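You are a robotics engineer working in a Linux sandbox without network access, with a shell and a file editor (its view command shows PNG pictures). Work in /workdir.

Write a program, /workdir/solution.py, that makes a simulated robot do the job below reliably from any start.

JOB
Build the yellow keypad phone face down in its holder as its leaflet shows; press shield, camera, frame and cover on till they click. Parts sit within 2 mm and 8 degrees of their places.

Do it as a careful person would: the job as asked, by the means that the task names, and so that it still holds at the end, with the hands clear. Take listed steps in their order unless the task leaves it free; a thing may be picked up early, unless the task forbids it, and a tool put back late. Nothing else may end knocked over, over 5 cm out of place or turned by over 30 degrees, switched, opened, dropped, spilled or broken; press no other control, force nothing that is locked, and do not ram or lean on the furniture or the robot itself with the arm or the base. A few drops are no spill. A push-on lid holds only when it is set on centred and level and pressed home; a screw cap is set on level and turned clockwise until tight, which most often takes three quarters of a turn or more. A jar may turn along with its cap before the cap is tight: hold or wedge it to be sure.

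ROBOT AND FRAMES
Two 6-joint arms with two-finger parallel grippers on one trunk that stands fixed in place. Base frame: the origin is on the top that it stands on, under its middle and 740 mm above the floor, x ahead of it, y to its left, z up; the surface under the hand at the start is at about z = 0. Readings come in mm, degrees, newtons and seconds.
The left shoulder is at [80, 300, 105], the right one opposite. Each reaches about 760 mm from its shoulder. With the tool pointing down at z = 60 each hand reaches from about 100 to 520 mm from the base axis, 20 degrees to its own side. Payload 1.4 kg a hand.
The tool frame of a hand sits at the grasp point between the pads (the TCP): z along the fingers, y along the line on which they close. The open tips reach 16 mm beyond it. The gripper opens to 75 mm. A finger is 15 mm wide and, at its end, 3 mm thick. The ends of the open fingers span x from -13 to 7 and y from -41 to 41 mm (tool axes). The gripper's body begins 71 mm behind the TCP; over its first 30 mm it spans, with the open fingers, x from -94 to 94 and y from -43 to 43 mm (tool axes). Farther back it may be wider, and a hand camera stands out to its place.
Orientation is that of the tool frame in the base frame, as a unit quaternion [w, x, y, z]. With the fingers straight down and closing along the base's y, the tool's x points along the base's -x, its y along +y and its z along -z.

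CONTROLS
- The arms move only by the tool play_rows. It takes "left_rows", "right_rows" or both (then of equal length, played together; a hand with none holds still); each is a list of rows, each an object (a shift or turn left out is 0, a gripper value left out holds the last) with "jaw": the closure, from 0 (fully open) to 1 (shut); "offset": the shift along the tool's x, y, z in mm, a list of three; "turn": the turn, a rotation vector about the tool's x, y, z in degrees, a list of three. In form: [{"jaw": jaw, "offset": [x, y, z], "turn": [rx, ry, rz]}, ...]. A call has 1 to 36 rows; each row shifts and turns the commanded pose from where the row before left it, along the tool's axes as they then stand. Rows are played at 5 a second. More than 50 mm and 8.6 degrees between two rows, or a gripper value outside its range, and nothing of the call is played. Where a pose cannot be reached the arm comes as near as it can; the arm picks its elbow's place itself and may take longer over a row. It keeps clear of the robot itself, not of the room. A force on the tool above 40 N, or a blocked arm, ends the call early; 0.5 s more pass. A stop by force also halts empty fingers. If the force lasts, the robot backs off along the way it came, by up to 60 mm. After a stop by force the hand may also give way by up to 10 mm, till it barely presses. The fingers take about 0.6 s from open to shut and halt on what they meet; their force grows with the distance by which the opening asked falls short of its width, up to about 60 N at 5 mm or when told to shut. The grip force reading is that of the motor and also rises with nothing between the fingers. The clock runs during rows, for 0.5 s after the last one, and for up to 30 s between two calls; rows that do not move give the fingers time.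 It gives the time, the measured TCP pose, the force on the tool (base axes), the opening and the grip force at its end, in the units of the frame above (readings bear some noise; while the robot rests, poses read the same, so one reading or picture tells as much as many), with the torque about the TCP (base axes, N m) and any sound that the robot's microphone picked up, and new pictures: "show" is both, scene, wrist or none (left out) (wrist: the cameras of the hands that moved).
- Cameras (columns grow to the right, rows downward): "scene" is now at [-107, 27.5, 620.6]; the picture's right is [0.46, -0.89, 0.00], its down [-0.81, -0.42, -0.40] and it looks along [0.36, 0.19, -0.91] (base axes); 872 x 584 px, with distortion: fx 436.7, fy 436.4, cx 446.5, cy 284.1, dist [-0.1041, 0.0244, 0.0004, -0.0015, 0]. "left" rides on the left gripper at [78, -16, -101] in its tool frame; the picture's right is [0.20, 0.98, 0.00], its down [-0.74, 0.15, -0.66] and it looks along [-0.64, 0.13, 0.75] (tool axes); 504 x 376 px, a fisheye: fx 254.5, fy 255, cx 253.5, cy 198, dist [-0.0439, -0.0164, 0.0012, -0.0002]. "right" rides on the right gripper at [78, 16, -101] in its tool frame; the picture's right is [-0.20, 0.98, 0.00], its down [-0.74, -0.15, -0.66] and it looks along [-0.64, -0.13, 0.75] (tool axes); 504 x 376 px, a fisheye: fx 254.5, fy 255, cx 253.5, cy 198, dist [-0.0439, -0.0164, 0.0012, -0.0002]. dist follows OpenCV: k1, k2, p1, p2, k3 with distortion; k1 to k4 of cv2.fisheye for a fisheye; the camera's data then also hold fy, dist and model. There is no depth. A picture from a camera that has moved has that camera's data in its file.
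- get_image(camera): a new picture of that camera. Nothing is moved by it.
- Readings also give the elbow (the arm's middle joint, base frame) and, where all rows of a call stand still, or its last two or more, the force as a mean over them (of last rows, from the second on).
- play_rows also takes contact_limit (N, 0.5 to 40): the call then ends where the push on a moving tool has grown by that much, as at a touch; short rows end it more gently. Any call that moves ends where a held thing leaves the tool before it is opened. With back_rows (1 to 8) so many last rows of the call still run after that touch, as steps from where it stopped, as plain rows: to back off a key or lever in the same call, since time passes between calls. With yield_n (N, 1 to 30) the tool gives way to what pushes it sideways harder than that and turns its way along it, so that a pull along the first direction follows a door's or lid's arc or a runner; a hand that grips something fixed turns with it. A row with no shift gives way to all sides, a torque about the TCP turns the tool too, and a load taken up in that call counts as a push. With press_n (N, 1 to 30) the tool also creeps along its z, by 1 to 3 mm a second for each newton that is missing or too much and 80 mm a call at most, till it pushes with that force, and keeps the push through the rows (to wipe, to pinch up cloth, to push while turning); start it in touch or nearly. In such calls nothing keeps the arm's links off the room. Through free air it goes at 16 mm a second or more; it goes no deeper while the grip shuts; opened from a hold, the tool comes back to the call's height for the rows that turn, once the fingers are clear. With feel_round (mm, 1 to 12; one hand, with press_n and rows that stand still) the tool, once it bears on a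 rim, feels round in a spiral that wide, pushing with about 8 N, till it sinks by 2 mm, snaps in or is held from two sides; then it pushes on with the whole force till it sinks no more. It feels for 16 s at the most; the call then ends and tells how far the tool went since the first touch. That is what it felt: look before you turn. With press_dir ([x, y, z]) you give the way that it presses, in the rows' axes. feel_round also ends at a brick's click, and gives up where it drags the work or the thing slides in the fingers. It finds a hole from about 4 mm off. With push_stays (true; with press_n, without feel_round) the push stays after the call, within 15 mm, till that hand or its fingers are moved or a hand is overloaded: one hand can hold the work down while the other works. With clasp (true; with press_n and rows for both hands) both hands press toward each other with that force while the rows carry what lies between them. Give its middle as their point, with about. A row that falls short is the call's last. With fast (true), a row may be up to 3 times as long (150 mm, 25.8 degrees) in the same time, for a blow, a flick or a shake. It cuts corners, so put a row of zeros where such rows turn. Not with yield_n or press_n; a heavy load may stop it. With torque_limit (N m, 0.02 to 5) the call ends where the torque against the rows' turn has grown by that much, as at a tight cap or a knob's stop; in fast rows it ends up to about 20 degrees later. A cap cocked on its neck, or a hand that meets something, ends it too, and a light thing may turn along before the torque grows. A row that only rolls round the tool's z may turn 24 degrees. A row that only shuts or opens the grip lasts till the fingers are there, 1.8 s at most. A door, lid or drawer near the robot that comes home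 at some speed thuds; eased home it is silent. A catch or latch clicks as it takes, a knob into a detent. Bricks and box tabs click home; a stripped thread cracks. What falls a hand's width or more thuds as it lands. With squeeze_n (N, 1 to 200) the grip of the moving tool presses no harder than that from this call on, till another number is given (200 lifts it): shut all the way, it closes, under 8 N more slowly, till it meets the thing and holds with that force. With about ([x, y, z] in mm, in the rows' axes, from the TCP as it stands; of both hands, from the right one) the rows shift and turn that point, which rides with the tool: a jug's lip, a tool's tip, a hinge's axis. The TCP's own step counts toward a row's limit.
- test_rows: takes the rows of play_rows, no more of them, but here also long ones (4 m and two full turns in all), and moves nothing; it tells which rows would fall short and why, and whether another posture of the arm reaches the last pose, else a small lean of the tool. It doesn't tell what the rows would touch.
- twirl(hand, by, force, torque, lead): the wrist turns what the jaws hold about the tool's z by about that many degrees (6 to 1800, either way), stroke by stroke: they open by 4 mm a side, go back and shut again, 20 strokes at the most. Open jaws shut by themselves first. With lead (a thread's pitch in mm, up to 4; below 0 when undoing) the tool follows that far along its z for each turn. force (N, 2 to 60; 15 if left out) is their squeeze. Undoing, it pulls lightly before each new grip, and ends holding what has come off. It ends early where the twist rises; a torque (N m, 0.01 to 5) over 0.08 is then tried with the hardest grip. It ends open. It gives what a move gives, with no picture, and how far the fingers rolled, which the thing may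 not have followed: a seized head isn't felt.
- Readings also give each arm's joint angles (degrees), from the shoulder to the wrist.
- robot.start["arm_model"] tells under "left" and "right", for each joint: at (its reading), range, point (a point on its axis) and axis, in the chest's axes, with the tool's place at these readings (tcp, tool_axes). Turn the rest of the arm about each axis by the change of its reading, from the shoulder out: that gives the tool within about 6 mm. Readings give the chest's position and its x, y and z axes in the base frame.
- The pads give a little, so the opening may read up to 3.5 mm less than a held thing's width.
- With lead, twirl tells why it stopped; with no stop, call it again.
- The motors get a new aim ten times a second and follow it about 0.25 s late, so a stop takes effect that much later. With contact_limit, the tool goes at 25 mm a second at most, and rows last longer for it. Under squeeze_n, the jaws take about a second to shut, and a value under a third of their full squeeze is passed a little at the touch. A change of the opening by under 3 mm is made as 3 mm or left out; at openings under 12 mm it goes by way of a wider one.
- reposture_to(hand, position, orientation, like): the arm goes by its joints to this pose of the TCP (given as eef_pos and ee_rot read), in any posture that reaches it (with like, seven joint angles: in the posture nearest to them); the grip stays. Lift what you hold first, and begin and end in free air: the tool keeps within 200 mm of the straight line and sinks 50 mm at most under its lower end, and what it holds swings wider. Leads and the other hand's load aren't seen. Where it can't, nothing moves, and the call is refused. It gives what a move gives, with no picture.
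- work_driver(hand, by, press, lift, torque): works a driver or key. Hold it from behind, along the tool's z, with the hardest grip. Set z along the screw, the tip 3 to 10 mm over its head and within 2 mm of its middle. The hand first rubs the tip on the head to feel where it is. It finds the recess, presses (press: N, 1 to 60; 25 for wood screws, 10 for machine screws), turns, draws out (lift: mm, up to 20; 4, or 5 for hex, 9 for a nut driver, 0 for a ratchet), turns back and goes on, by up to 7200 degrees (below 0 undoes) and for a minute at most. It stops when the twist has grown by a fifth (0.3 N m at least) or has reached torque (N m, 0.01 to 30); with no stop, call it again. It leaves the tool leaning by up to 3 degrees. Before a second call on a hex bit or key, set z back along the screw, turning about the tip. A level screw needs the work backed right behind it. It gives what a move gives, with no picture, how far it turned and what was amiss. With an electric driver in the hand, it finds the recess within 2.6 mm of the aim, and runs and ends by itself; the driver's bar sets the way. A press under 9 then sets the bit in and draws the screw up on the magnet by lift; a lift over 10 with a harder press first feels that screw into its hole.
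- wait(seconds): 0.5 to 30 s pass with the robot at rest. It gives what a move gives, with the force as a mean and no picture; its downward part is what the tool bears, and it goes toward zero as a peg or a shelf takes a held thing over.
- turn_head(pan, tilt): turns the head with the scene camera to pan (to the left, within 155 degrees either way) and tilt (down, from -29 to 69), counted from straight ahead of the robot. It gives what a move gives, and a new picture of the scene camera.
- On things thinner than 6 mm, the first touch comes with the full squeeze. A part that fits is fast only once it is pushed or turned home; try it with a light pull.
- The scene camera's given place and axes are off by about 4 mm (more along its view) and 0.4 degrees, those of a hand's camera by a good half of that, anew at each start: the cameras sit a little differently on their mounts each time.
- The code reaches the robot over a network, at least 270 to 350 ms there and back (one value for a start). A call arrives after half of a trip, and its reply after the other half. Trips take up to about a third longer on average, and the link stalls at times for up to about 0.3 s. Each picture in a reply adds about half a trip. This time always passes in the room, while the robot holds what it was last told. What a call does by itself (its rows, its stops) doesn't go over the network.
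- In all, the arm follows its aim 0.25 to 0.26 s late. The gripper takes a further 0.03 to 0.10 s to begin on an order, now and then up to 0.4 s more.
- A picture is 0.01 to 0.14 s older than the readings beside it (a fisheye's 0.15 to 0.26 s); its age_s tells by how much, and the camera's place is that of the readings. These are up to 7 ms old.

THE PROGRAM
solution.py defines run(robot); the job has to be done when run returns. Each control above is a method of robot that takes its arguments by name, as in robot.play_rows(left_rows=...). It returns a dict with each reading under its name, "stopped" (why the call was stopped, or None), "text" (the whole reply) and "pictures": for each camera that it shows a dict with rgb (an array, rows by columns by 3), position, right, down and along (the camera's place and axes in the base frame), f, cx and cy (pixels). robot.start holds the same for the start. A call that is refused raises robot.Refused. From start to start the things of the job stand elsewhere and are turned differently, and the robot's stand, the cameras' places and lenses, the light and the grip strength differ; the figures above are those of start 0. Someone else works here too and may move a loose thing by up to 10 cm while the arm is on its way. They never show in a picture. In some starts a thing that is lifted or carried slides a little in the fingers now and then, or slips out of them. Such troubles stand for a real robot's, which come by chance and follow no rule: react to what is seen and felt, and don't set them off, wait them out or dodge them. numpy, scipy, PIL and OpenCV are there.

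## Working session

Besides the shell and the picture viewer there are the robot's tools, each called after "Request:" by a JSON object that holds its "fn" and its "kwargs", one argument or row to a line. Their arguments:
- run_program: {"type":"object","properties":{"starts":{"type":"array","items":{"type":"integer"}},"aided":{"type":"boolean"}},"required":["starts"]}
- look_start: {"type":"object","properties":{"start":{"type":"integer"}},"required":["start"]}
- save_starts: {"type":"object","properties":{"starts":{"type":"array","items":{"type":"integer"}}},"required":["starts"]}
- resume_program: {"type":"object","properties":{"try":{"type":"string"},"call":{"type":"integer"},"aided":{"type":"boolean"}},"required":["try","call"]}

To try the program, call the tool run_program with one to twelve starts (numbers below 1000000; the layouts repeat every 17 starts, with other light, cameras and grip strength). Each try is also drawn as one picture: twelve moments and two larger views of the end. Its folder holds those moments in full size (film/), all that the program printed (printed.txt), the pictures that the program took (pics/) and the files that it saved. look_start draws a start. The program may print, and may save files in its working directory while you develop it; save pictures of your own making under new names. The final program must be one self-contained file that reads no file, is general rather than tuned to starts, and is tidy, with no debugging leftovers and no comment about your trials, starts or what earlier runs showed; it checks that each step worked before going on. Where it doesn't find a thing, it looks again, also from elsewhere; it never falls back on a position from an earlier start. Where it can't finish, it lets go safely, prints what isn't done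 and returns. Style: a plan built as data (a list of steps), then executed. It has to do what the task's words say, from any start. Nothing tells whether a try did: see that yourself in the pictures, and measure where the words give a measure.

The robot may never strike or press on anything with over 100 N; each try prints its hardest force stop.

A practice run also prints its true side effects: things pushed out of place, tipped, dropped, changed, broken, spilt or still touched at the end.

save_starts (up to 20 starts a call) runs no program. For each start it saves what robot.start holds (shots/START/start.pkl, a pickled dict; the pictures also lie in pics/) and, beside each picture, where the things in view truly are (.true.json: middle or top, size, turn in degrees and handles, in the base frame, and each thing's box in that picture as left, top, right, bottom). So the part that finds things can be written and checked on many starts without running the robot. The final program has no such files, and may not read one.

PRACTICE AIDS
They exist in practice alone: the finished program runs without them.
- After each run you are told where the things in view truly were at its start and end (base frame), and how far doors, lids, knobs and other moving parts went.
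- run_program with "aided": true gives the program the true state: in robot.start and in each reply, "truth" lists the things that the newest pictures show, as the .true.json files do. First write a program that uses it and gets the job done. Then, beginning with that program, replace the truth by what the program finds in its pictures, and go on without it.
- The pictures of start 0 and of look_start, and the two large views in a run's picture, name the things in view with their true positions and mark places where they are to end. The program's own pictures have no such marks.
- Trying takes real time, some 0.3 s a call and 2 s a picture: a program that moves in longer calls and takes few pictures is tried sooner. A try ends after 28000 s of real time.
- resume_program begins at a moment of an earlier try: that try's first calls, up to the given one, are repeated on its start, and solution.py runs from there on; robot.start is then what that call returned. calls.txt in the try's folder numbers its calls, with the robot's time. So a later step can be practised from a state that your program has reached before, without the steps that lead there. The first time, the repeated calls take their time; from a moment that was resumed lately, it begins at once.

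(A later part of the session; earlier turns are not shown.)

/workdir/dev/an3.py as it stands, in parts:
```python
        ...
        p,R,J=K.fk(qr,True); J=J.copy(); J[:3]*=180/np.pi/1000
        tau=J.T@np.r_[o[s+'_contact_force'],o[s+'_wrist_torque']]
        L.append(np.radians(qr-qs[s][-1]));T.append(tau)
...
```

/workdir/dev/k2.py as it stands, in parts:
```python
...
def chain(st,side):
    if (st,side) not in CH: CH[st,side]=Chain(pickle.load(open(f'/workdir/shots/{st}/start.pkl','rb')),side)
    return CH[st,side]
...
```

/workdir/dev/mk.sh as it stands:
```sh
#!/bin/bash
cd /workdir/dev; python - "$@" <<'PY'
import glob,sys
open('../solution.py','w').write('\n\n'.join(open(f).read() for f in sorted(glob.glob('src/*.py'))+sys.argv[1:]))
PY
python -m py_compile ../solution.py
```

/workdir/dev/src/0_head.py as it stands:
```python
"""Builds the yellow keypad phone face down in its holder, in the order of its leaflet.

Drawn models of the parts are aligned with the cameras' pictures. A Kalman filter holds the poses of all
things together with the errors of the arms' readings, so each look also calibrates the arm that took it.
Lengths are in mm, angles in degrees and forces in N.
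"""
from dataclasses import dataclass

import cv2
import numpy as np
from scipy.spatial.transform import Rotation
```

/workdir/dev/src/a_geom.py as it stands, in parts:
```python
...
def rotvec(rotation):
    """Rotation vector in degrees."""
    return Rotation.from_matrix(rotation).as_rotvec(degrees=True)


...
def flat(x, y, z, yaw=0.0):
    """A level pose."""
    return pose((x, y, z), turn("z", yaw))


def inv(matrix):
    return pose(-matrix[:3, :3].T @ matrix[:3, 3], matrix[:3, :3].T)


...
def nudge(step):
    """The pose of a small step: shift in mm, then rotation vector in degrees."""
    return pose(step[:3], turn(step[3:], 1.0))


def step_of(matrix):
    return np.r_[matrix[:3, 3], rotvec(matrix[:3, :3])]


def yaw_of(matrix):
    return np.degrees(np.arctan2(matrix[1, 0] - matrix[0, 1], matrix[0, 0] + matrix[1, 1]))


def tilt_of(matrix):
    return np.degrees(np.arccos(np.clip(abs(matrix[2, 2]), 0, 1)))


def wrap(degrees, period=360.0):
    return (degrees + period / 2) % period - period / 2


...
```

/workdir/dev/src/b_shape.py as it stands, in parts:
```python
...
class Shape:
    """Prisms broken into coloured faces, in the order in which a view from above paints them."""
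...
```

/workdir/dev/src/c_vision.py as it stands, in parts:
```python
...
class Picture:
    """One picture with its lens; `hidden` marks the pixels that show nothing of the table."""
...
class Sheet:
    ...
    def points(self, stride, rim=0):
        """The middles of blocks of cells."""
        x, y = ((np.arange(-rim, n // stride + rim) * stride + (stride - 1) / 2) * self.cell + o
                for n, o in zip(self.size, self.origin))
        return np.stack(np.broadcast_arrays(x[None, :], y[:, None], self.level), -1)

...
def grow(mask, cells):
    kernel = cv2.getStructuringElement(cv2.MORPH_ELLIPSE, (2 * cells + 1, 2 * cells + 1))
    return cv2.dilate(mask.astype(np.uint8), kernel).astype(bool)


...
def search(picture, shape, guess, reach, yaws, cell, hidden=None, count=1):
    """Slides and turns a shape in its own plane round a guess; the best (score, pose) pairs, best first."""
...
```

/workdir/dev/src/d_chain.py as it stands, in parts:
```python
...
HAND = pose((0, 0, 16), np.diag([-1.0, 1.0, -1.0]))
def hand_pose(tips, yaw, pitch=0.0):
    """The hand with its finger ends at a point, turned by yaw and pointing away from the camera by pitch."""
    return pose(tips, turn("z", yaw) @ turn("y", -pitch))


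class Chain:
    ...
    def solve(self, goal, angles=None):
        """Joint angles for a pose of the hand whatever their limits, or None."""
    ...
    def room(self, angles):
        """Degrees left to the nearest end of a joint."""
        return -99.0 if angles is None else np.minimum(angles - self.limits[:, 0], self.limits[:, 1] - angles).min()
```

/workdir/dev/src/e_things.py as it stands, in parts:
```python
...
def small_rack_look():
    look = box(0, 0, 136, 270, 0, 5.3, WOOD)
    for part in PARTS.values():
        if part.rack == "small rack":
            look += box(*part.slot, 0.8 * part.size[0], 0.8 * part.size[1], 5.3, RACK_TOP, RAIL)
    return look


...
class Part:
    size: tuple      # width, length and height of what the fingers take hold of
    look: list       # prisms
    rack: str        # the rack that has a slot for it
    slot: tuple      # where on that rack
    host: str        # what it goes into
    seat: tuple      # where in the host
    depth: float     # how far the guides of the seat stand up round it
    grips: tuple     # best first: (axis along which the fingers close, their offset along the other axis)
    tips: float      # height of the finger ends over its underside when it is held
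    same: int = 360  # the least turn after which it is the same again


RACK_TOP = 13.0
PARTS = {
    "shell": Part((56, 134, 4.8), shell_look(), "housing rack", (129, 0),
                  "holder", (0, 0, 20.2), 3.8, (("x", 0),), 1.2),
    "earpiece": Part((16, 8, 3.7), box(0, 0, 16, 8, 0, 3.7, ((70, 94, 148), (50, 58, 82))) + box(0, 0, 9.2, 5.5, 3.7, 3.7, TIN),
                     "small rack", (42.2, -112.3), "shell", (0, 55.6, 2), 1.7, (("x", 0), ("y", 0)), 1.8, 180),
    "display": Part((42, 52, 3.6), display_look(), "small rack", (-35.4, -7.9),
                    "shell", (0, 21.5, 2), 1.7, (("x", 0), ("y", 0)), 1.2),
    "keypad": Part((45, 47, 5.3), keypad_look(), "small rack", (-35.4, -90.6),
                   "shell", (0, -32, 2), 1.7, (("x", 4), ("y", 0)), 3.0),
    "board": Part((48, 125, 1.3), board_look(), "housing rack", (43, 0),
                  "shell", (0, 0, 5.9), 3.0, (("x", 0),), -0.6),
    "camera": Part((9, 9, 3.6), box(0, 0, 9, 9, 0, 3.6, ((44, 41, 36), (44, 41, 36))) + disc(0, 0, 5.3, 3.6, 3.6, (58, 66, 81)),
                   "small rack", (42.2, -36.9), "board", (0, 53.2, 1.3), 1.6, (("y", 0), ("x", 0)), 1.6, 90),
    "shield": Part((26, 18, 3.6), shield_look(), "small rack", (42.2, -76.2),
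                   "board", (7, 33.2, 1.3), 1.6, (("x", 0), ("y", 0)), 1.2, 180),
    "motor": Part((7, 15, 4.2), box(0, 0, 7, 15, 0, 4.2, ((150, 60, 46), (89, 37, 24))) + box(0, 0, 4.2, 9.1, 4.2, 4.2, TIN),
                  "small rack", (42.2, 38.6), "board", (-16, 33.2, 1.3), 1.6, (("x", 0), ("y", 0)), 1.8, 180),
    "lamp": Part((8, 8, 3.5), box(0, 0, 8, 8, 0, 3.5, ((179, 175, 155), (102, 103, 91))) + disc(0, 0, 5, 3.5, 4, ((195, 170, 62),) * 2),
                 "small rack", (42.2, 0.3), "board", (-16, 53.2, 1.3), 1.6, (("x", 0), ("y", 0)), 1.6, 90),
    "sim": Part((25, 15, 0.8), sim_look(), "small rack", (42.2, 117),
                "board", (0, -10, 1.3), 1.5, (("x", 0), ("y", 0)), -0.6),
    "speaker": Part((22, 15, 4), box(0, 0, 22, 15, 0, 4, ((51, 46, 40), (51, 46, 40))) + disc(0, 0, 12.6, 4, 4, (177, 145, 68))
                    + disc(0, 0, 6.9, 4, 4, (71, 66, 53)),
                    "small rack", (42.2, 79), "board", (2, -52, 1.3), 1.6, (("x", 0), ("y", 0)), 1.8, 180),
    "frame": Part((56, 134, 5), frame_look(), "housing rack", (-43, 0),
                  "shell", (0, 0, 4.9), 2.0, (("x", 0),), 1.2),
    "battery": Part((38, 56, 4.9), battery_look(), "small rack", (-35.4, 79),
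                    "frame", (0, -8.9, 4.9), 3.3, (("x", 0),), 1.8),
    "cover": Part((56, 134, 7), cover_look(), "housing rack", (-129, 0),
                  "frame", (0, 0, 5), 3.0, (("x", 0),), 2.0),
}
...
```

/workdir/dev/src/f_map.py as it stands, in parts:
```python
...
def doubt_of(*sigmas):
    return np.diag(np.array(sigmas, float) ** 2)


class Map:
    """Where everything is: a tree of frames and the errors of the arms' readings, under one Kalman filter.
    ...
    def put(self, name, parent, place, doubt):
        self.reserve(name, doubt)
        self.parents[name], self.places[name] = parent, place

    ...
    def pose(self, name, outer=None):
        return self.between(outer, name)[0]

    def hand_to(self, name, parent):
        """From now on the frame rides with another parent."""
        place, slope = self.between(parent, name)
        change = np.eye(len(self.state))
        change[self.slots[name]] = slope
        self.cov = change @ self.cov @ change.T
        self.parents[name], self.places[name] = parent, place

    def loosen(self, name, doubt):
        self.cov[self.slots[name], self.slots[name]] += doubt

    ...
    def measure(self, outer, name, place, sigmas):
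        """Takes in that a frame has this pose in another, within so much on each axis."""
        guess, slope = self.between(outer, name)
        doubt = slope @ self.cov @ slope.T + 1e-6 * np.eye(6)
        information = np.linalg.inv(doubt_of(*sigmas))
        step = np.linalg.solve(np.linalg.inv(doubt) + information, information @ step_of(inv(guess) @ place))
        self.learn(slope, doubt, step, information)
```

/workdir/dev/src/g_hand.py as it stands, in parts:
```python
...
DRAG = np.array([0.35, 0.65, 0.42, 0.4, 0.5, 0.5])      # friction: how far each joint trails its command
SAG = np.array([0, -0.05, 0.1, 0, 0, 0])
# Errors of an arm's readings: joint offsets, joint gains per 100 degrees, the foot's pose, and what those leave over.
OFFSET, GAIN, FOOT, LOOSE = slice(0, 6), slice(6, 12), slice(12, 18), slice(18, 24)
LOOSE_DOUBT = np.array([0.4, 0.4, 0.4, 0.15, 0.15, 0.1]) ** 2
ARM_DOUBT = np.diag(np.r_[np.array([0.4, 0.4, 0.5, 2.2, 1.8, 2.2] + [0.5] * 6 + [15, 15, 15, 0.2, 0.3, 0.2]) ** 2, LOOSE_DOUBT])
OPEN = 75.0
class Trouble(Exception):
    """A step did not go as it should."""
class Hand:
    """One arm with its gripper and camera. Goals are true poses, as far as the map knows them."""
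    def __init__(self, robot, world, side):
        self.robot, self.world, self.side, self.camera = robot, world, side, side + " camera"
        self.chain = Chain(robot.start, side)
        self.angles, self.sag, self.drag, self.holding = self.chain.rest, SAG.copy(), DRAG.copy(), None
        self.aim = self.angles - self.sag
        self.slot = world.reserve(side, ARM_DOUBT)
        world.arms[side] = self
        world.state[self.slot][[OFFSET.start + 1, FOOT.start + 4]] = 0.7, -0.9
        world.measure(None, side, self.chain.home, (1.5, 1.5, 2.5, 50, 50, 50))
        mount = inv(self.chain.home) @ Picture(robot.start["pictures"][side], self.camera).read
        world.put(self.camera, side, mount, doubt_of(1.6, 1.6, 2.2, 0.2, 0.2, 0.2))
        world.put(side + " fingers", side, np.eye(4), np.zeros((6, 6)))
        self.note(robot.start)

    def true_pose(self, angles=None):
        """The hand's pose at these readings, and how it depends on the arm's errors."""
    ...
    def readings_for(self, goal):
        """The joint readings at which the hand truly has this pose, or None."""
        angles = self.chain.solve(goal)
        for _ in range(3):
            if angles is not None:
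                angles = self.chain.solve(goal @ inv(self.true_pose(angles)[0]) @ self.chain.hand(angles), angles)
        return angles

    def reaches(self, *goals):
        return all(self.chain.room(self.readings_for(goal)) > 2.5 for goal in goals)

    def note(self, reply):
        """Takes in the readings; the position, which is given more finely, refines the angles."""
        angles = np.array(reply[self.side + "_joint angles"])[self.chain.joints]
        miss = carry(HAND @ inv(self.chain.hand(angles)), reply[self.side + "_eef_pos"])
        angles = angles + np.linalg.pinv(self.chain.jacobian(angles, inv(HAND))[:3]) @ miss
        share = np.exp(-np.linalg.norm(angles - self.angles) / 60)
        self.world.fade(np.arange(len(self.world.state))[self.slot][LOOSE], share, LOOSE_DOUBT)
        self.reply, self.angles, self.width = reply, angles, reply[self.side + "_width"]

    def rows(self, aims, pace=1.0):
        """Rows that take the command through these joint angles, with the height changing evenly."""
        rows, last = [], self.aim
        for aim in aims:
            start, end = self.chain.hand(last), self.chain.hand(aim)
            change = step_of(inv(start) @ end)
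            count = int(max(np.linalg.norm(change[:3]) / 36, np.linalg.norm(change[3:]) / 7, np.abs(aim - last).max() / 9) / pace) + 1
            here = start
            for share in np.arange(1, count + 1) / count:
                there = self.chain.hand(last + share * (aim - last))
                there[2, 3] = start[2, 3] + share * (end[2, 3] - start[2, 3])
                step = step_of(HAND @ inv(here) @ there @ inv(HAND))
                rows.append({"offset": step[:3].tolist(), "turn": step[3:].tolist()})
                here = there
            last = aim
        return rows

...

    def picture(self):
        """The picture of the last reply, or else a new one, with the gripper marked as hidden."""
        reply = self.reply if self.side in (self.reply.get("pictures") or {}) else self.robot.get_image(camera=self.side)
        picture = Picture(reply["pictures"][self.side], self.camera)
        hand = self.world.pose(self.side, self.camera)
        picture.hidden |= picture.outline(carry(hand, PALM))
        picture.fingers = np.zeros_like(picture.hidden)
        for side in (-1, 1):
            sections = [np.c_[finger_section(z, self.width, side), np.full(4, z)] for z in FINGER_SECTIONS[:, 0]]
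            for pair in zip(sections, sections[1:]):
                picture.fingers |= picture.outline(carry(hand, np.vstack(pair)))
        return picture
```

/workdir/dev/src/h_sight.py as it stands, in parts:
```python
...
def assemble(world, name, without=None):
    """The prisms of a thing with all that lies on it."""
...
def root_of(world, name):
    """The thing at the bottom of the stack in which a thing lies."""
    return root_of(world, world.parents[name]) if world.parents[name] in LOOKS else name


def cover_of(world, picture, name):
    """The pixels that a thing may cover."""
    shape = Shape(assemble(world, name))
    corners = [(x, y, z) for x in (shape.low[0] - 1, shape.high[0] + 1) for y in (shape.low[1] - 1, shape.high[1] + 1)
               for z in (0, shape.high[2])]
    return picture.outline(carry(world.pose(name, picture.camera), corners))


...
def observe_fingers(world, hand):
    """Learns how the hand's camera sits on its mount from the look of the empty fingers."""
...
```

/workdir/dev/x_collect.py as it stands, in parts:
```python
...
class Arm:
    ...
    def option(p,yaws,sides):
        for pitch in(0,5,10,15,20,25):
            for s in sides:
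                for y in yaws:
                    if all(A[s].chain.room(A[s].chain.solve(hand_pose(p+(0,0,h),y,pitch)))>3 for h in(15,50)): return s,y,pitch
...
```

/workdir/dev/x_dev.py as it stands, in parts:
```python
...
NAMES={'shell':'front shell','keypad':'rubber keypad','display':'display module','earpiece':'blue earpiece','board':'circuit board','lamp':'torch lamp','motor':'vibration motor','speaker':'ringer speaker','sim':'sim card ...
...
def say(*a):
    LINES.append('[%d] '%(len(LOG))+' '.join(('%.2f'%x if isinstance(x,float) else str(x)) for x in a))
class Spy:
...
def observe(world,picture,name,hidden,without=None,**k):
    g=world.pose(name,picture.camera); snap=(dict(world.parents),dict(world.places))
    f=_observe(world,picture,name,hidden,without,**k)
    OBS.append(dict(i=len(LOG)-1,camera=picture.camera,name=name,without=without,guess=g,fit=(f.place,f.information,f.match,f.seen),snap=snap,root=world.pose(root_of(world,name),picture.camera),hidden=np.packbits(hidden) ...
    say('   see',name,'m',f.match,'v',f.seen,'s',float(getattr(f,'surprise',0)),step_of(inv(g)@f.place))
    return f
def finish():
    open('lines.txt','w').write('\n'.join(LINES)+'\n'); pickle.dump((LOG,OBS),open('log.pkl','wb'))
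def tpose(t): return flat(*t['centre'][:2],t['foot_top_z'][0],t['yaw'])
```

```bash
cd /workdir/dev
python - <<'EOF'
s=open('src/g_hand.py').read()
s=s.replace("        self.aim = self.angles - self.sag\n        self.slot","        self.resume()\n        self.slot")
s=s.replace('''        share = np.exp(-np.linalg.norm(angles - self.angles) / 60)
''','''        share = 0.7 * np.exp(-np.linalg.norm(angles - self.angles) / 60) if (angles != self.angles).any() else 1.0
''').replace("np.array([0.4, 0.4, 0.4, 0.15, 0.15, 0.1])","np.array([0.5, 0.5, 0.45, 0.15, 0.15, 0.12])")
a=s.index("    def rows("); b=s.index("    def picture(")
s=s[:a]+'''    def resume(self):
        """Takes the command to be where the arm stands."""
        self.aim = self.angles - self.sag
        self.command = self.chain.hand(self.aim) @ inv(HAND)

    def rows(self, aims, pace):
        """Rows that take the command through these joint angles, with the height changing evenly."""
        rows = []
        for aim in aims:
            start, end = self.chain.hand(self.aim), self.chain.hand(aim)
            change = step_of(inv(start) @ end)
            lengths = np.linalg.norm(change[:3]) / 36, np.linalg.norm(change[3:]) / 7, np.abs(aim - self.aim).max() / 9
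            count = int(max(lengths) / pace) + 1
            for share in np.arange(1, count + 1) / count:
                there = self.chain.hand(self.aim + share * (aim - self.aim))
                there[2, 3] = start[2, 3] + share * (end[2, 3] - start[2, 3])
                step = step_of(inv(self.command) @ there @ inv(HAND))
                offset, spin = step[:3].round(1), step[3:].round(2)
                rows.append({"offset": offset.tolist(), "turn": spin.tolist()})
                self.command = self.command @ nudge(np.r_[offset, spin])
            self.aim = aim
        return rows

    def play(self, aims, pace=1.0, opening=None, look=False, **options):
        rows = self.rows(aims, pace)
        if opening is not None:
            rows[0]["jaw"] = float(np.clip(1 - opening / OPEN, 0, 1))
        for first in range(0, len(rows), 36):
            show = {"show": "wrist"} if look and first + 36 >= len(rows) else {}
            self.note(self.robot.play_rows(**{self.side + "_rows": rows[first:first + 36]}, **show, **options))
            if self.reply["stopped"] or "out of reach" in self.reply["text"]:
                self.resume()
                raise Trouble(f"the {self.side} arm stopped short: {self.reply['stopped'] or 'out of reach'}")

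    def drive(self, angles, by_way_of=(), **options):
        """Takes the joints to these readings: each is led by its friction's lag, then left at ease."""
        way = angles - (by_way_of[-1] if len(by_way_of) else self.angles)
        far, moving = np.abs(way) > 1.0, np.abs(way) > 0.03
        edge = angles - self.sag + np.sign(way) * self.drag * moving
        lead_in = [edge - way * min(0.5, 2.0 / np.abs(way).max())] if np.abs(way).max() > 2.5 else []
        self.play([stop - self.sag for stop in by_way_of] + lead_in + [edge] * 3 + [angles - self.sag], **options)
        miss = np.clip(self.angles - angles, -0.8, 0.8) * moving
        self.sag += miss * np.where(far, 0.5, 0.3)
        self.drag += np.where(far, 0.3 * (DRAG - self.drag), -0.3 * miss * np.sign(way))

    def go(self, *goals, **options):
        stops = [self.readings_for(goal) for goal in goals]
        if min(self.chain.room(stop) for stop in stops) < 1.0:
            raise Trouble(f"the {self.side} hand cannot get there")
        self.drive(stops[-1], stops[:-1], **options)

    def slopes(self, angles=None):
        """The hand's pose, and how its x, y, z and yaw in the base frame change with each joint."""
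        place, slope = self.true_pose(angles)
        return place, np.vstack([place[:3, :3] @ slope[:3, OFFSET], place[2, :3] @ slope[3:, OFFSET]])

    def shoulder(self, rise):
        """The change of the readings by which the shoulder alone raises the hand by so much."""
        return np.eye(6)[1] * rise / self.slopes()[1][2, 1]

    def trim(self, goal, within, yaw_within, heights=(-np.inf, np.inf)):
        """Nudges shoulder and wrist toward the goal, unless the hand is near enough. Tells whether it was.

        While the hand is within `heights` of the goal, only the place counts where the shoulder would set it down.
        """
        angles, joints = self.angles.copy(), [1, 3, 4, 5]
        for _ in range(3):
            place, slope = self.slopes(angles)
            error = np.r_[goal[:3, 3] - place[:3, 3], rotvec(goal[:3, :3] @ place[:3, :3].T)[2]]
            angles[joints] += np.linalg.solve(slope[:, joints], error)
        change = angles - self.angles
        shifts = np.linalg.norm(slope[:2], axis=0) * np.abs(change)
        level = heights[0] <= self.place[2, 3] - goal[2, 3] <= heights[1]
        wanted = np.array([False, not level, False, shifts[3] > within, shifts[4] > within, abs(change[5]) > yaw_within])
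        if wanted.any():
            run_up = [] if level else [self.angles + np.eye(6)[1] * (min(change[1], 0) - 2.0)] * 2
            self.drive(self.angles + change * wanted, run_up, look=True)
        return not wanted.any()

    def leaning(self, force):
        """The command with which the hand, where it stands, pushes with this force."""
        torques = self.slopes()[1][:3].T @ force * 180 / np.pi / 1000
        return self.angles - self.sag + torques / STIFFNESS + np.eye(6)[1] * DRAG

    def grip(self, opening, squeeze=200, look=False):
        self.play([self.angles - self.sag] * 3, opening=opening, squeeze_n=squeeze, look=look)

    def heard(self, sound):
        return sound in self.reply["text"].lower()

'''+s[b:]
s=s.replace("SAG = np.array","STIFFNESS = np.radians([80, 80, 80, 20, 20, 20])        # N m for a degree\nSAG = np.array")
open('src/g_hand.py','w').write(s)

s=open('src/e_things.py').read()
s=s.replace("    tips: float      # height of the finger ends over its underside when it is held","    tips: tuple      # least and greatest height of the finger ends over its underside when it is held")
for a,b in [('(0, 0, 20.2), 3.8, (("x", 0),), 1.2)','(0, 0, 22), 2.5, (("x", 0),), (0.3, 2.6))'),
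 ('1.7, (("x", 0), ("y", 0)), 1.8, 180),\n    "display"','1.7, (("x", 0), ("y", 0)), (0.9, 2.0), 180),\n    "display"'),
 ('1.7, (("x", 0), ("y", 0)), 1.2),','1.7, (("x", 0), ("y", 0)), (0.0, 1.8)),'),
 ('(0, -32, 2), 1.7, (("x", 4), ("y", 0)), 3.0)','(0, -32, 0.2), 1.7, (("x", 4),), (2.0, 3.5))'),
 ('(0, 0, 5.9), 3.0, (("x", 0),), -0.6)','(0, 0, 6), 2.5, (("x", 0),), (-1.3, -0.1))'),
 ('(("y", 0), ("x", 0)), 1.6, 90)','(("x", 0), ("y", 0)), (0.9, 1.9), 90)'),
 ('(("x", 0), ("y", 0)), 1.2, 180)','(("y", 0), ("x", 0)), (0.4, 1.8), 180)'),
 ('(-16, 33.2, 1.3), 1.6, (("x", 0), ("y", 0)), 1.8, 180)','(-16, 33.2, 1.3), 1.6, (("x", 0), ("y", 0)), (0.9, 2.2), 180)'),
 ('(("x", 0), ("y", 0)), 1.6, 90)','(("x", 0), ("y", 0)), (0.8, 1.8), 90)'),
 ('1.5, (("x", 0), ("y", 0)), -0.6)','1.5, (("y", 0), ("x", 0)), (-1.1, -0.1))'),
 ('(2, -52, 1.3), 1.6, (("x", 0), ("y", 0)), 1.8, 180)','(2, -52, 1.3), 1.6, (("y", 0), ("x", 0)), (0.8, 2.1), 180)'),
 ('2.0, (("x", 0),), 1.2)','2.0, (("x", 0),), (0.5, 2.8))'),('3.3, (("x", 0),), 1.8)','3.3, (("x", 0),), (0.3, 2.8))'),('3.0, (("x", 0),), 2.0)','3.0, (("x", 0),), (1.0, 4.0))')]:
    assert a in s,a; s=s.replace(a,b)
open('src/e_things.py','w').write(s)
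EOF
cat > src/i_job.py <<'EOF'
# ---------------------------------------------------------------- handling parts

SQUEEZE = 20            # N
CLEAR = 56.0            # height at which the finger ends travel over the work
WALLS = {"display": 46.0, "keypad": 46.4}       # the most that the fingers may open inside the shell


def raised(place, rise):
    return pose((0, 0, rise)) @ place


def lifted(place, height):
    """The pose, raised to a height if it lies under it."""
    return raised(place, max(0.0, height - place[2, 3]))


@dataclass
class Grasp:
    hand: Hand
    hold: np.ndarray    # the hand's pose in the part's frame
    axis: int           # the part's axis along which the fingers close
    spin: float         # how far the part is turned in the place that it goes to
    cost: float


def hold_for(part, axis, offset, yaw, pitch):
    """The hand's pose in a part's frame, with the pads' touching patch in the middle of its sides."""
    tips, lean = np.mean(part.tips), np.radians(pitch)
    patch = min(5.5, 0.5 * min(part.size[2] - tips, 3.0) / max(np.tan(lean), 1e-3))
    middle = np.array([offset * axis, offset * (1 - axis), tips + patch * np.sin(lean)])
    return hand_pose(middle, yaw, pitch) @ pose((6.4 - patch, 0, 0))


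class Bench:
    """The two hands and the map, with the moves and looks that all steps share."""

    def __init__(self, robot):
        self.robot, self.world = robot, Map()
        self.hands = [Hand(robot, self.world, side) for side in ("left", "right")]
        self.active = None

    def park(self, hand):
        way = 1 if hand.side == "left" else -1
        up = next((place for place in (lifted(hand.place, z) for z in (120, 90, 60)) if hand.reaches(place)), None)
        hand.go(*([] if up is None else [up]), hand_pose((260, 460 * way, 150), 40 * way, 25))
        if self.active is hand:
            self.active = None

    def travel(self, hand, goal, **options):
        """Up, across and down to a pose, with the other hand out of the way."""
        if self.active not in (None, hand):
            self.park(self.active)
        self.active = hand
        high = lifted(goal, min(hand.place[2, 3], 120))
        stops = [lifted(hand.place, CLEAR), lifted(high if hand.reaches(high) else goal, CLEAR), goal]
        hand.go(*[stop for stop in stops[:-1] if hand.reaches(stop)], goal, **options)

    def look(self, hand, name=None, held=False):
        """Looks with a hand's camera at a thing and at what it lies on, and at the held part if asked."""
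        world, picture = self.world, hand.picture()
        hidden = grow(picture.fingers, 2).astype(np.uint8)
        found = None
        if hand.holding:
            if held:
                found = observe(world, picture, hand.holding, grow(picture.fingers, 1).astype(np.uint8))
            hidden |= cover_of(world, picture, hand.holding)
        if name:
            root = root_of(world, name)
            if root != name:
                observe(world, picture, root, hidden, without=name if root == "holder" else None)
            found = observe(world, picture, name, hidden)
        return found

    def choose(self, name, target, spins):
        """The best grasp with which one hand reaches both a part and a place for it, or None."""
        part, source = PARTS[name], self.world.pose(name)
        options = []
        for rank, (axis, offset) in enumerate(part.grips):
            axis = "xy".index(axis)
            for pitch, yaw, spin, hand in itertools.product(range(0, 36, 5), (90, 270), spins, self.hands):
                hold = hold_for(part, axis, offset, yaw - 90 * axis, pitch)
                ends = source @ hold, target @ flat(0, 0, 0, spin) @ hold
                spokes = [end[:2, 3] - hand.chain.points[0, :2] for end in ends]
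                rolls = [abs(wrap(yaw_of(end) - np.degrees(np.arctan2(y, x)))) for end, (x, y) in zip(ends, spokes)]
                if max(rolls) < 125:
                    cost = pitch + 8 * rank + 0.03 * max(rolls) + 0.02 * np.linalg.norm(spokes, axis=1).max()
                    options.append((Grasp(hand, hold, axis, spin, cost), ends))
        for grasp, ends in sorted(options, key=lambda option: option[0].cost):
            if grasp.hand.reaches(*ends, *(raised(end, 30) for end in ends)):
                return grasp
        return None

    def pick(self, name, grasp):
        world, hand, part = self.world, grasp.hand, PARTS[name]
        width, play = part.size[grasp.axis], (part.tips[1] - part.tips[0]) / 2

        def goal():
            return world.pose(name) @ grasp.hold

        self.travel(hand, raised(goal(), 28), opening=min(width + 12, OPEN), look=True)
        self.look(hand, name)
        hand.drive(hand.readings_for(goal()) + hand.shoulder(9), look=True)
        for _ in range(4):
            self.look(hand, name)
            if hand.trim(goal(), 1.5, 2.0):
                break
        for _ in range(12):
            if hand.trim(goal(), 0.8, 1.0, (-play, play)):
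                break
            self.look(hand, name)
        say('  pick err', err(hand, goal()))
        hand.grip(0, SQUEEZE)
        if not width - 3.5 < hand.width < width + 1.5:
            raise Trouble(f"the fingers did not close on the {name}")
        order = [0, 1, 2, 3, 4, 5] if grasp.axis else [1, 0, 2, 4, 3, 5]
        world.hand_to(name, hand.side)
        world.loosen(name, doubt_of(*np.array([0.3, 3, 0.2, 3, 0.7, 5])[order]))
        world.measure(hand.side, name, inv(grasp.hold), np.array([99, 0.1, 99, 0.3, 99, 0.3])[order])
        hand.holding = name
        hand.go(raised(hand.place, 12), raised(hand.place, 25), look=True)
        self.look(hand, held=True)
        say('  in hand', step_of(inv(grasp.hold) @ world.pose(hand.side, name)), hand.width)

    def insert(self, name, grasp):
        world, hand, part = self.world, grasp.hand, PARTS[name]
        seat = flat(*part.seat, grasp.spin)
        yaw_within = np.degrees(0.5 / max(part.size[:2]))

        def goal(rise=0.0):
            return raised(world.pose(part.host) @ seat @ world.pose(hand.side, name), rise)

        self.travel(hand, goal(22), look=True)
        world.loosen(name, doubt_of(0.3, 0.3, 0.3, 0.3, 0.3, 0.3))
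        self.look(hand, part.host, held=True)
        say('  in hand', step_of(inv(grasp.hold) @ world.pose(hand.side, name)), hand.width)
        hand.go(goal(12), look=True)
        self.look(hand, part.host)
        hand.drive(hand.readings_for(goal(part.depth)) + hand.shoulder(3.5), look=True)
        for _ in range(12):
            self.look(hand, part.host)
            if hand.trim(goal(part.depth), 0.22, yaw_within):
                break
        say('  lined', err(hand, goal()))
        down = hand.angles + hand.shoulder(goal()[2, 3] - hand.place[2, 3]) - hand.sag + np.eye(6)[1] * (DRAG + 0.6)
        hand.play([down] * 5, pace=0.08, look=True)
        self.look(hand, part.host)
        say('  down', err(hand, goal()), hand.reply[hand.side + '_contact_force'], sounds(hand.reply))
        hand.grip(WALLS.get(name, part.size[grasp.axis] + 3.5))
        say('  open', hand.width, err(hand, goal()), sounds(hand.reply))
        hand.holding = None
        world.put(name, part.host, seat, doubt_of(0.8, 0.8, 0.8, 1.5, 1.5, 2))
        if part.host != "holder":
            world.loosen("shell", doubt_of(0.3, 0.3, 0, 0, 0, 0.2))
        hand.go(raised(hand.place, 8), pace=0.1)
        hand.go(raised(hand.place, 8), opening=min(OPEN, part.size[grasp.axis] + 30), look=True)
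        self.look(hand, name)
        say('RESULT', name, step_of(inv(seat) @ world.places[name]), true(name))
EOF
sed -i 's/^from dataclasses import dataclass/import itertools\nfrom dataclasses import dataclass/' src/0_head.py
cat >> x_dev.py <<'EOF'
def sounds(o): return [l for l in o['text'].split('\n') if not l.startswith(('left','right','time','chest','head'))]
def err(h,goal): return np.r_[h.place[:3,3]-goal[:3,3],rotvec(h.place[:3,:3]@goal[:3,:3].T)]
def true(name):
    t=TRUTH.get(NAMES[name],{}); return [t.get(k) for k in('centre','foot_top_z','yaw','tilt')]
EOF
cat > x_one.py <<'EOF'
def run(real):
    robot=Spy(real)
    try: experiment(robot)
    except Exception: print(traceback.format_exc()[-500:]); say(traceback.format_exc())
    finish()
def experiment(robot):
    B=Bench(robot); W=B.world
    for h in B.hands:
        observe_fingers(W,h); B.park(h)
        for w in(45,18): h.grip(w,look=True); say('fingers',observe_fingers(W,h).match,step_of(W.places[h.camera])[:3])
    o=robot.turn_head(pan=0,tilt=62); p=Picture(o['pictures']['scene'],'scene'); W.put('scene',None,p.read,doubt_of(4,4,5,.4,.4,.4))
    for name in('holder','housing rack','small rack'):
        W.put(name,None,flat(340,0,0,-90),doubt_of(10,10,.2,.05,.05,4))
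    for n,part in PARTS.items():
        if n not in('display','shield','lamp'): W.put(n,part.rack,flat(*part.slot,RACK_TOP),doubt_of(.4,.4,.1,.2,.2,.7))
    for name in('holder','housing rack','small rack'):
        r=search(p,Shape(assemble(W,name)),W.pose(name,'scene'),420,np.arange(-24,25,4) if name!='holder' else [-4,0,4],3.0,count=2)
        t=W.pose('scene')@r[0][1]; W.put(name,None,flat(*t[:2,3],0,yaw_of(t)),doubt_of(10,10,.2,.05,.05,3)); observe(W,p,name,p.hidden,least=0.35)
    for h in B.hands:
        g=hand_pose(W.pose('holder')[:3,3]+(30,0,55),0,10)
        if h.reaches(g): B.travel(h,g,look=True); B.look(h,'holder')
    for name in ORDER:
        part=PARTS[name]; say('=====',name); loose=name in('display','shield','lamp')
        if name not in W.parents:
            t=TRUTH[NAMES[name]]; W.put(name,None,tpose(t),doubt_of(2,2,.5,.2,.2,2))
        g=B.choose(name,W.pose(part.host)@pose(part.seat),range(0,360,part.same) if loose else[0]); h=g.hand
        say(h.side,'axis',g.axis,'spin',g.spin,'pitch %.0f'%tilt_of(g.hold),'cost',g.cost)
        B.pick(name,g); B.insert(name,g)
        if name in('camera','shield','frame','cover'):
            top=W.pose(name)@pose((0,0 if name!='frame' else 30,{'frame':8.9}.get(name,part.size[2]))); yaw=yaw_of(h.place)
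            goal=lambda r:hand_pose(top[:3,3]+(0,0,r),yaw,tilt_of(g.hold))@pose((1 if tilt_of(g.hold)<3 else 6,0,0))
            h.go(goal(8),opening=0,squeeze_n=10,look=True); B.look(h,name); h.drive(h.readings_for(goal(0))+h.shoulder(3),look=True); B.look(h,name); h.trim(goal(0),.6,9)
            h.play([h.angles+h.shoulder(goal(0)[2,3]-h.place[2,3])-h.sag+np.eye(6)[1]*(DRAG+.4)]*4); say('  touch',err(h,goal(0)))
            for F in(5,10,15,20,26):
                aim=h.leaning(np.array([0,0,-F])); h.play([aim]*4,pace=0.3); say('  press',F,err(h,goal(0)),h.reply[h.side+'_contact_force'],'lag',aim-h.angles,sounds(h.reply))
                if h.heard('click'): break
            h.play([h.angles-h.sag]*2,pace=.4); say('  eased',err(h,goal(0))); h.go(raised(h.place,15),opening=40,look=True); B.look(h,name); say('RESULT',name,step_of(inv(flat(*part.seat,g.spin))@W.places[name]),true(name))
    B.park(B.active)
ORDER=list(PARTS)
EOF
./mk.sh x_dev.py x_one.py
```

```text
(no output)
```

Request:
{"fn": "run_program", "kwargs": {
  "starts": [10,9,3],
  "aided": true
}}

```text
start 10: the program ran to its end; ended at 134 s after 51 calls; force stops 0; side effects: key screen is still touched; picture: runs/012_start10/film.png
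truly, at the start (base frame, mm): front shell middle [324.0, 299.0, 18.0], turned -100.0 degrees; rubber keypad middle [265.0, 42.0, 16.0], turned -88.0 degrees; display module middle [156.0, 266.0, 2.0], turned 23.0 degrees; blue earpiece middle [246.0, -36.0, 15.0], turned -88.0 degrees; circuit board middle [339.0, 384.0, 15.0], turned -100.0 degrees; torch lamp middle [228.0, -54.0, 8.0], turned -1.0 degrees; vibration motor middle [396.0, -30.0, 16.0], turned -88.0 degrees; ringer speaker middle [436.0, -29.0, 15.0], turned -88.0 degrees; sim card middle [474.0, -28.0, 13.0], turned -88.0 degrees; green battery middle [433.0, 48.0, 16.0], turned -88.0 degrees; shield can middle [122.0, 89.0, 2.0], turned 2.0 degrees; square camera middle [321.0, -33.0, 15.0], turned -88.0 degrees; inner frame middle [354.0, 469.0, 18.0], turned -100.0 degrees; battery cover middle [369.0, 553.0, 17.0], turned -100.0 degrees; screen bracket middle [425.0, -264.0, 9.0], turned -90.0 degrees; dimmer knob middle [365.0, -242.0, 9.0], turned -90.0 degrees
truly, at the end (base frame, mm): front shell middle [345.0, 170.0, 27.0], turned -90.0 degrees; rubber keypad middle [265.0, 42.0, 16.0], turned -88.0 degrees; display module middle [155.0, 268.0, 2.0], turned 24.0 degrees; blue earpiece middle [401.0, 170.0, 25.0], turned -90.0 degrees; circuit board middle [339.0, 384.0, 15.0], turned -100.0 degrees; vibration motor middle [396.0, -30.0, 16.0], turned -88.0 degrees; ringer speaker middle [436.0, -29.0, 15.0], turned -88.0 degrees; sim card middle [474.0, -28.0, 13.0], turned -88.0 degrees; green battery middle [433.0, 48.0, 16.0], turned -88.0 degrees; shield can middle [122.0, 89.0, 2.0], turned 2.0 degrees; square camera middle [321.0, -33.0, 15.0], turned -88.0 degrees; inner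 frame middle [354.0, 469.0, 18.0], turned -100.0 degrees; battery cover middle [369.0, 553.0, 17.0], turned -100.0 degrees; microscope base middle [330.0, -470.0, 20.0], turned -90.0 degrees; lamp bracket middle [297.0, -323.0, 10.0], turned -90.0 degrees; focus arm middle [296.0, -612.0, 20.0], turned -90.0 degrees
Traceback (most recent call last):
  File "solution.py", line 1160, in run
    try: experiment(robot)
         ~~~~~~~~~~^^^^^^^
  File "solution.py", line 1185, in experiment
    B.pick(name,g); B.insert(name,g)
    ~~~~~~^^^^^^^^
  File "solution.py", line 1075, in pick
    raise Trouble(f"the fingers did not close on the {name}")
<run_path>.Trouble: the fingers did not close on the display

start 9: the program ran to its end; ended at 468 s after 173 calls; force stops 0; side effects: key shield is still touched; picture: runs/012_start9/film.png
truly, at the start (base frame, mm): front shell middle [411.0, 99.0, 18.0], turned -86.0 degrees; rubber keypad middle [174.0, -121.0, 16.0], turned -93.0 degrees; display module middle [224.0, 34.0, 2.0], turned -152.0 degrees; blue earpiece middle [149.0, -197.0, 15.0], turned -93.0 degrees; circuit board middle [405.0, 185.0, 15.0], turned -86.0 degrees; torch lamp middle [445.0, -80.0, 2.0], turned 87.0 degrees; vibration motor middle [299.0, -203.0, 16.0], turned -93.0 degrees; ringer speaker middle [338.0, -205.0, 15.0], turned -93.0 degrees; sim card middle [376.0, -207.0, 13.0], turned -93.0 degrees; green battery middle [342.0, -128.0, 16.0], turned -93.0 degrees; shield can middle [486.0, -42.0, 2.0], turned 74.0 degrees; square camera middle [224.0, -200.0, 15.0], turned -93.0 degrees; inner frame middle [398.0, 271.0, 18.0], turned -86.0 degrees; battery cover middle [392.0, 357.0, 17.0], turned -86.0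 degrees; housing rack middle [402.0, 228.0, 7.0], turned -86.0 degrees; zoom lens middle [330.0, -372.0, 48.0], turned -90.0 degrees
truly, at the end (base frame, mm): front shell middle [361.0, -20.0, 30.0], turned -102.0 degrees; rubber keypad middle [328.0, -8.0, 30.0], turned -101.0 degrees; display module middle [383.0, -39.0, 31.0], turned -114.0 degrees; blue earpiece middle [462.0, -48.0, 2.0], turned 92.0 degrees; circuit board middle [349.0, -35.0, 35.0], turned -76.0 degrees; torch lamp middle [445.0, -80.0, 2.0], turned 87.0 degrees; vibration motor middle [299.0, -203.0, 16.0], turned -92.0 degrees; ringer speaker middle [338.0, -205.0, 15.0], turned -92.0 degrees; sim card middle [376.0, -207.0, 13.0], turned -92.0 degrees; green battery middle [342.0, -128.0, 16.0], turned -92.0 degrees; shield can middle [486.0, -42.0, 2.0], turned 74.0 degrees; square camera middle [395.0, -19.0, 37.0], turned -89.0 degrees; inner frame middle [398.0, 271.0, 18.0], turned -86.0 degrees; battery cover middle [392.0, 357.0, 17.0], turned -86.0 degrees; keypad phone leaflet middle [619.0, -30.0, 133.0], turned -91.0 degrees; sim tray packet middle [305.0, 475.0, 14.0], turned -15.0 degrees
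0, in run
    try: experiment(robot)
         ~~~~~~~~~~^^^^^^^
  File "solution.py", line 1185, in experiment
    B.pick(name,g); B.insert(name,g)
    ~~~~~~^^^^^^^^
  File "solution.py", line 1081, in pick
    hand.go(raised(hand.place, 12), raised(hand.place, 25), look=True)
    ~~~~~~~^^^^^^^^^^^^^^^^^^^^^^^^^^^^^^^^^^^^^^^^^^^^^^^^^^^^^^^^^^^
  File "solution.py", line 835, in go
    raise Trouble(f"the {self.side} hand cannot get there")
<run_path>.Trouble: the right hand cannot get there

start 3: the program ran to its end; ended at 750 s after 293 calls; force stops 0; side effects: key frame is still touched; picture: runs/012_start3/film.png
truly, at the start (base frame, mm): front shell middle [370.0, -18.0, 18.0], turned -88.0 degrees; rubber keypad middle [277.0, -243.0, 16.0], turned -91.0 degrees; display module middle [182.0, -55.0, 2.0], turned -36.0 degrees; blue earpiece middle [254.0, -319.0, 15.0], turned -91.0 degrees; circuit board middle [367.0, 68.0, 15.0], turned -88.0 degrees; torch lamp middle [205.0, -221.0, 2.0], turned -97.0 degrees; vibration motor middle [404.0, -321.0, 16.0], turned -91.0 degrees; ringer speaker middle [444.0, -322.0, 15.0], turned -91.0 degrees; sim card middle [482.0, -322.0, 13.0], turned -91.0 degrees; green battery middle [445.0, -245.0, 16.0], turned -91.0 degrees; shield can middle [211.0, -121.0, 2.0], turned -55.0 degrees; square camera middle [329.0, -320.0, 15.0], turned -91.0 degrees; inner frame middle [365.0, 154.0, 18.0], turned -88.0 degrees; battery cover middle [362.0, 240.0, 17.0], turned -88.0 degrees; small parts rack middle [367.0, -279.0, 7.0], turned -91.0 degrees; sim tray packet middle [305.0, 375.0, 14.0], turned -15.0 degrees
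truly, at the end (base frame, mm): front shell middle [347.0, -128.0, 29.0], turned -85.0 degrees; circuit board middle [337.0, -129.0, 34.0], turned -89.0 degrees; sim card middle [331.0, -129.0, 35.0], turned -89.0 degrees; green battery middle [445.0, -245.0, 16.0], turned -91.0 degrees; inner frame middle [343.0, -131.0, 39.0], turned -90.0 degrees; battery cover middle [362.0, 240.0, 17.0], turned -88.0 degrees; zoom lens middle [330.0, -472.0, 48.0], turned -90.0 degrees; microscope camera middle [245.0, -470.0, 21.0], turned -90.0 degrees; small parts rack middle [367.0, -279.0, 7.0], turned -91.0 degrees; adapter ring middle [240.0, -398.0, 12.0], turned -90.0 degrees; clamp nut middle [315.0, -405.0, 12.0], turned -90.0 degrees; spacer tube middle [305.0, -542.0, 23.0], turned -90.0 degrees; collar middle [240.0, -542.0, 6.0], turned -90.0 degrees; dimmer knob middle [365.0, -542.0, 9.0], turned -90.0 degrees; lamp bracket middle [297.0, -623.0, 10.0], turned -90.0 degrees; housing rack middle [366.0, 111.0, 7.0], turned -88.0 degrees
4, in experiment
    h.play([h.angles-h.sag]*2,pace=.4); say('  eased',err(h,goal(0))); h.go(raised(h.place,15),opening=40,look=True); B.look(h,name); say('RESULT',name,step_of(inv(flat(*part.seat,g.spin))@W.places[name]),true(name))
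                                                                       ~~~~^^^^^^^^^^^^^^^^^^^^^^^^^^^^^^^^^^^^^^^^^
  File "solution.py", line 835, in go
    raise Trouble(f"the {self.side} hand cannot get there")
<run_path>.Trouble: the left hand cannot get there
```

```bash
cd /workdir/runs; sed -n 1,60p 012_start9/lines.txt | cut -c1-150; echo; tail -n 32 012_start10/lines.txt | head -24 | cut -c1-150
```

```text
[3] fingers 0.87 [-81.45 -17.66 115.09]
[4] fingers 0.84 [-81.27 -17.66 115.14]
[6] fingers 0.86 [-75.6   16.98 116.11]
[7] fingers 0.87 [-75.49  16.74 116.07]
[8]    see holder m 0.81 v 1.00 s 0.61 [ 1.1   1.05 -0.62  0.18  0.05 -0.21]
[8]    see housing rack m 0.83 v 1.00 s 2.07 [ 0.22 -1.7   4.09  0.1   0.04  0.27]
[8]    see small rack m 0.86 v 1.00 s 1.04 [ 2.64  0.57 -0.36  0.16  0.05  1.47]
[9]    see holder m 0.80 v 0.70 s 2.86 [21.21 -0.56  0.99  4.23 -1.9  -1.56]
[11]    see holder m 0.85 v 0.55 s 3.64 [-11.51   0.45   0.21   4.75   3.13   0.31]
[11] ===== shell
[11] left axis 0 spin 0 pitch 0 cost 10.25
[13]    see housing rack m 0.71 v 0.87 s 2.69 [ 1.34  0.27 -1.36 -0.52  0.22 -0.17]
[13]    see shell m 0.66 v 1.00 s 1.35 [ 0.08  0.04 -0.37  0.   -0.17 -0.01]
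[14]    see housing rack m 0.68 v 0.83 s 1.54 [-0.19  0.27 -0.64  0.07  0.02  0.01]
[14]    see shell m 0.67 v 1.00 s 1.40 [-0.05  0.04 -0.23  0.17 -0.15 -0.  ]
[15]    see housing rack m 0.69 v 0.83 s 1.02 [-0.28 -0.32  0.13 -0.02 -0.01 -0.  ]
[15]    see shell m 0.65 v 1.00 s 1.52 [-0.08  0.03 -0.1   0.06 -0.25 -0.04]
[16]    see housing rack m 0.69 v 0.82 s 1.26 [ 0.32  0.4  -0.01  0.05  0.01  0.01]
[16]    see shell m 0.66 v 1.00 s 1.15 [ 0.05  0.05 -0.06  0.03 -0.17 -0.03]
[17]    see housing rack m 0.69 v 0.82 s 4.48 [-1.6  -0.74 -0.13 -0.21  0.05  0.17]
[17]    see shell m 0.67 v 1.00 s 1.48 [-0.2   0.12 -0.17 -0.05 -0.1   0.03]
[18]    see housing rack m 0.70 v 0.83 s 2.47 [ 0.85  0.07  0.39  0.04  0.04 -0.1 ]
[18]    see shell m 0.66 v 1.00 s 1.26 [ 0.1  -0.08  0.    0.04 -0.13 -0.07]
[19]    see housing rack m 0.69 v 0.82 s 4.00 [ 1.01  1.21 -0.44  0.21 -0.03 -0.01]
[19]    see shell m 0.66 v 1.00 s 1.35 [ 0.1   0.1  -0.15  0.09 -0.12 -0.  ]
[20]    see housing rack m 0.69 v 0.82 s 1.06 [ 0.09 -0.28  0.06  0.01  0.05 -0.05]
[20]    see shell m 0.65 v 1.00 s 1.15 [ 0.02 -0.1  -0.03  0.07 -0.09 -0.07]
[20]   pick err [-0.24 -0.12 -0.39  0.35  0.02  0.23]
[22]    see shell m 0.52 v 0.94 s 1.75 [-0.15  0.51 -0.36 -0.16 -0.13 -0.24]
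[22]   in hand [-1.1  -0.05  0.03  0.1  -0.15  0.21] 55.40
[23]    see shell m 0.59 v 0.94 s 2.08 [-0.03 -0.59  0.35  0.02 -0.32 -0.12]
[23]    see holder m 0.86 v 0.39 s 1.86 [ 0.73 -1.    0.07  0.01 -0.03 -0.16]
[23]   in hand [-0.57 -0.08 -0.25  0.38 -0.12  0.33] 55.40
[24]    see holder m 0.87 v 0.39 s 2.03 [ 0.54  0.71  0.03 -0.04  0.03  0.02]
[25]    see holder m 0.84 v 0.38 s 1.01 [ 0.12  0.39  0.03 -0.02  0.02  0.03]
[26]    see holder m 0.85 v 0.39 s 1.03 [-0.23 -0.34  0.05 -0.02  0.   -0.03]
[27]    see holder m 0.85 v 0.38 s 0.68 [ 0.27 -0.03 -0.05  0.02  0.01 -0.01]
[27]   lined [ 0.41 -0.42  4.92 -0.06 -0.35 -0.12]
[28]    see holder m 0.83 v 0.42 s 0.75 [ 0.01  0.08 -0.17  0.08  0.03  0.06]
[28]   down [ 0.26 -0.28  1.15  0.13  0.06 -0.09] [-2.4, 1.1, 2.1] []
[29]   open 59.30 [ 0.28  0.59  2.05  0.35 -0.01 -0.08] []
[31]    see holder m 0.86 v 0.61 s 2.81 [-0.4   0.67  1.2   0.27  0.16 -0.  ]
[31]    see shell m 0.62 v 1.00 s 2.04 [ 0.22 -0.9  -0.49 -0.96 -2.21  0.1 ]
[31] RESULT shell [ 0.21 -0.85 -0.43 -0.95 -2.17  0.09] [[345.0, -30.0, 27.0], [22.0, 31.0], -90.0, 0]
[31] ===== earpiece
[31] right axis 0 spin 0 pitch 0 cost 10.23
[33]    see small rack m 0.82 v 0.69 s 4.23 [ 4.36  4.54 -3.31 -0.7  -1.55 -0.36]
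[33]    see earpiece m 0.91 v 1.00 s 1.74 [-0.28  0.69  0.18 -0.06 -0.03  0.06]
[34]    see small rack m 0.79 v 0.82 s 2.51 [-1.22 -0.37  0.11 -0.04 -0.1   0.14]
[34]    see earpiece m 0.88 v 1.00 s 0.43 [-0.08  0.09 -0.08 -0.    0.01 -0.02]
[35]    see small rack m 0.76 v 0.77 s 1.88 [ 0.39 -0.81  0.37  0.02 -0.06 -0.02]
[35]    see earpiece m 0.85 v 1.00 s 0.78 [ 0.14  0.11  0.1  -0.    0.01 -0.05]
[36]    see small rack m 0.77 v 0.78 s 1.25 [-0.35 -0.24 -0.31 -0.04 -0.11  0.06]
[36]    see earpiece m 0.82 v 1.00 s 0.21 [ 0.04  0.02 -0.05  0.01  0.01 -0.02]
[36]   pick err [ 0.78  0.49  0.29  0.7  -0.62  0.24]
[38]    see earpiece m 0.69 v 0.70 s 1.99 [ 0.13  0.75  0.47 -0.29  0.06 -0.01]
[38]   in hand [ 0.55  0.04 -0.32 -0.04 -0.91  0.03] 15.20
[39]    see earpiece m 0.70 v 0.70 s 0.95 [ 0.24 -0.09 -0.15 -0.34  0.1  -0.08]
[39]    see holder m 0.92 v 0.33 s 1.43 [ 0.54  0.81 -0.1   0.13  0.1  -0.06]
[39]    see shell m 0.77 v 0.68 s 4.71 [-0.62  1.05 -0.24  0.19  0.73 -0.19]

[35]   open 19.10 [ 0.57  0.66  3.51  0.14 -0.09  0.01] []
[37]    see holder m 0.79 v 0.68 s 1.55 [ 0.03  0.61 -0.39  0.02 -0.16 -0.03]
[37]    see earpiece m 0.87 v 1.00 s 0.89 [ 0.13  0.49  0.55  0.33 -0.01  0.03]
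[37] RESULT earpiece [ 0.1   0.41  0.48  0.31 -0.01  0.03] [[401.0, 170.0, 25.0], [24.0, 27.0], -90.0, 0]
[37] ===== display
[37] left axis 1 spin 0 pitch 0 cost 16.69
[38]    see display m 0.55 v 1.00 s 0.76 [ 1.33  0.73 -0.38 -0.08  0.07  0.13]
[39]    see display m 0.58 v 1.00 s 0.93 [ 0.51 -0.02 -0.14  0.    0.1  -0.02]
[40]    see display m 0.50 v 1.00 s 1.10 [-0.08  0.44 -0.21 -0.02  0.04  0.1 ]
[41]    see display m 0.48 v 1.00 s 1.00 [-0.38 -0.13  0.    0.07  0.08  0.09]
[42]    see display m 0.50 v 1.00 s 0.51 [ 0.06  0.13 -0.18 -0.02  0.05  0.04]
[43]    see display m 0.48 v 1.00 s 1.13 [-0.64  0.06 -0.09  0.04  0.03  0.07]
[44]    see display m 0.46 v 1.00 s 0.99 [-0.53  0.05 -0.26  0.01  0.02  0.06]
[45]    see display m 0.45 v 1.00 s 0.91 [-0.01 -0.03 -0.53 -0.01  0.04 -0.02]
[46]    see display m 0.46 v 1.00 s 2.00 [-1.01  0.49 -0.6  -0.06  0.    0.  ]
[47]    see display m 0.52 v 1.00 s 1.76 [-0.73  0.45 -0.59 -0.01  0.03 -0.16]
[48]    see display m 0.42 v 1.00 s 0.44 [-0.05 -0.12 -0.14 -0.02 -0.01 -0.01]
[49]    see display m 0.53 v 1.00 s 2.36 [-1.01  0.15 -0.64 -0.06  0.02 -0.04]
[50]    see display m 0.67 v 1.00 s 1.82 [-0.47  0.37 -0.44 -0.01  0.09 -0.11]
[51]    see display m 0.76 v 1.00 s 2.18 [-0.34  0.44 -0.83  0.02  0.07  0.02]
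[51]   pick err [ 8.01 -0.21  8.85  0.12 18.59 -0.16]
[52] Traceback (most recent call last):
  File "solution.py", line 1160, in run
    try: experiment(robot)
```

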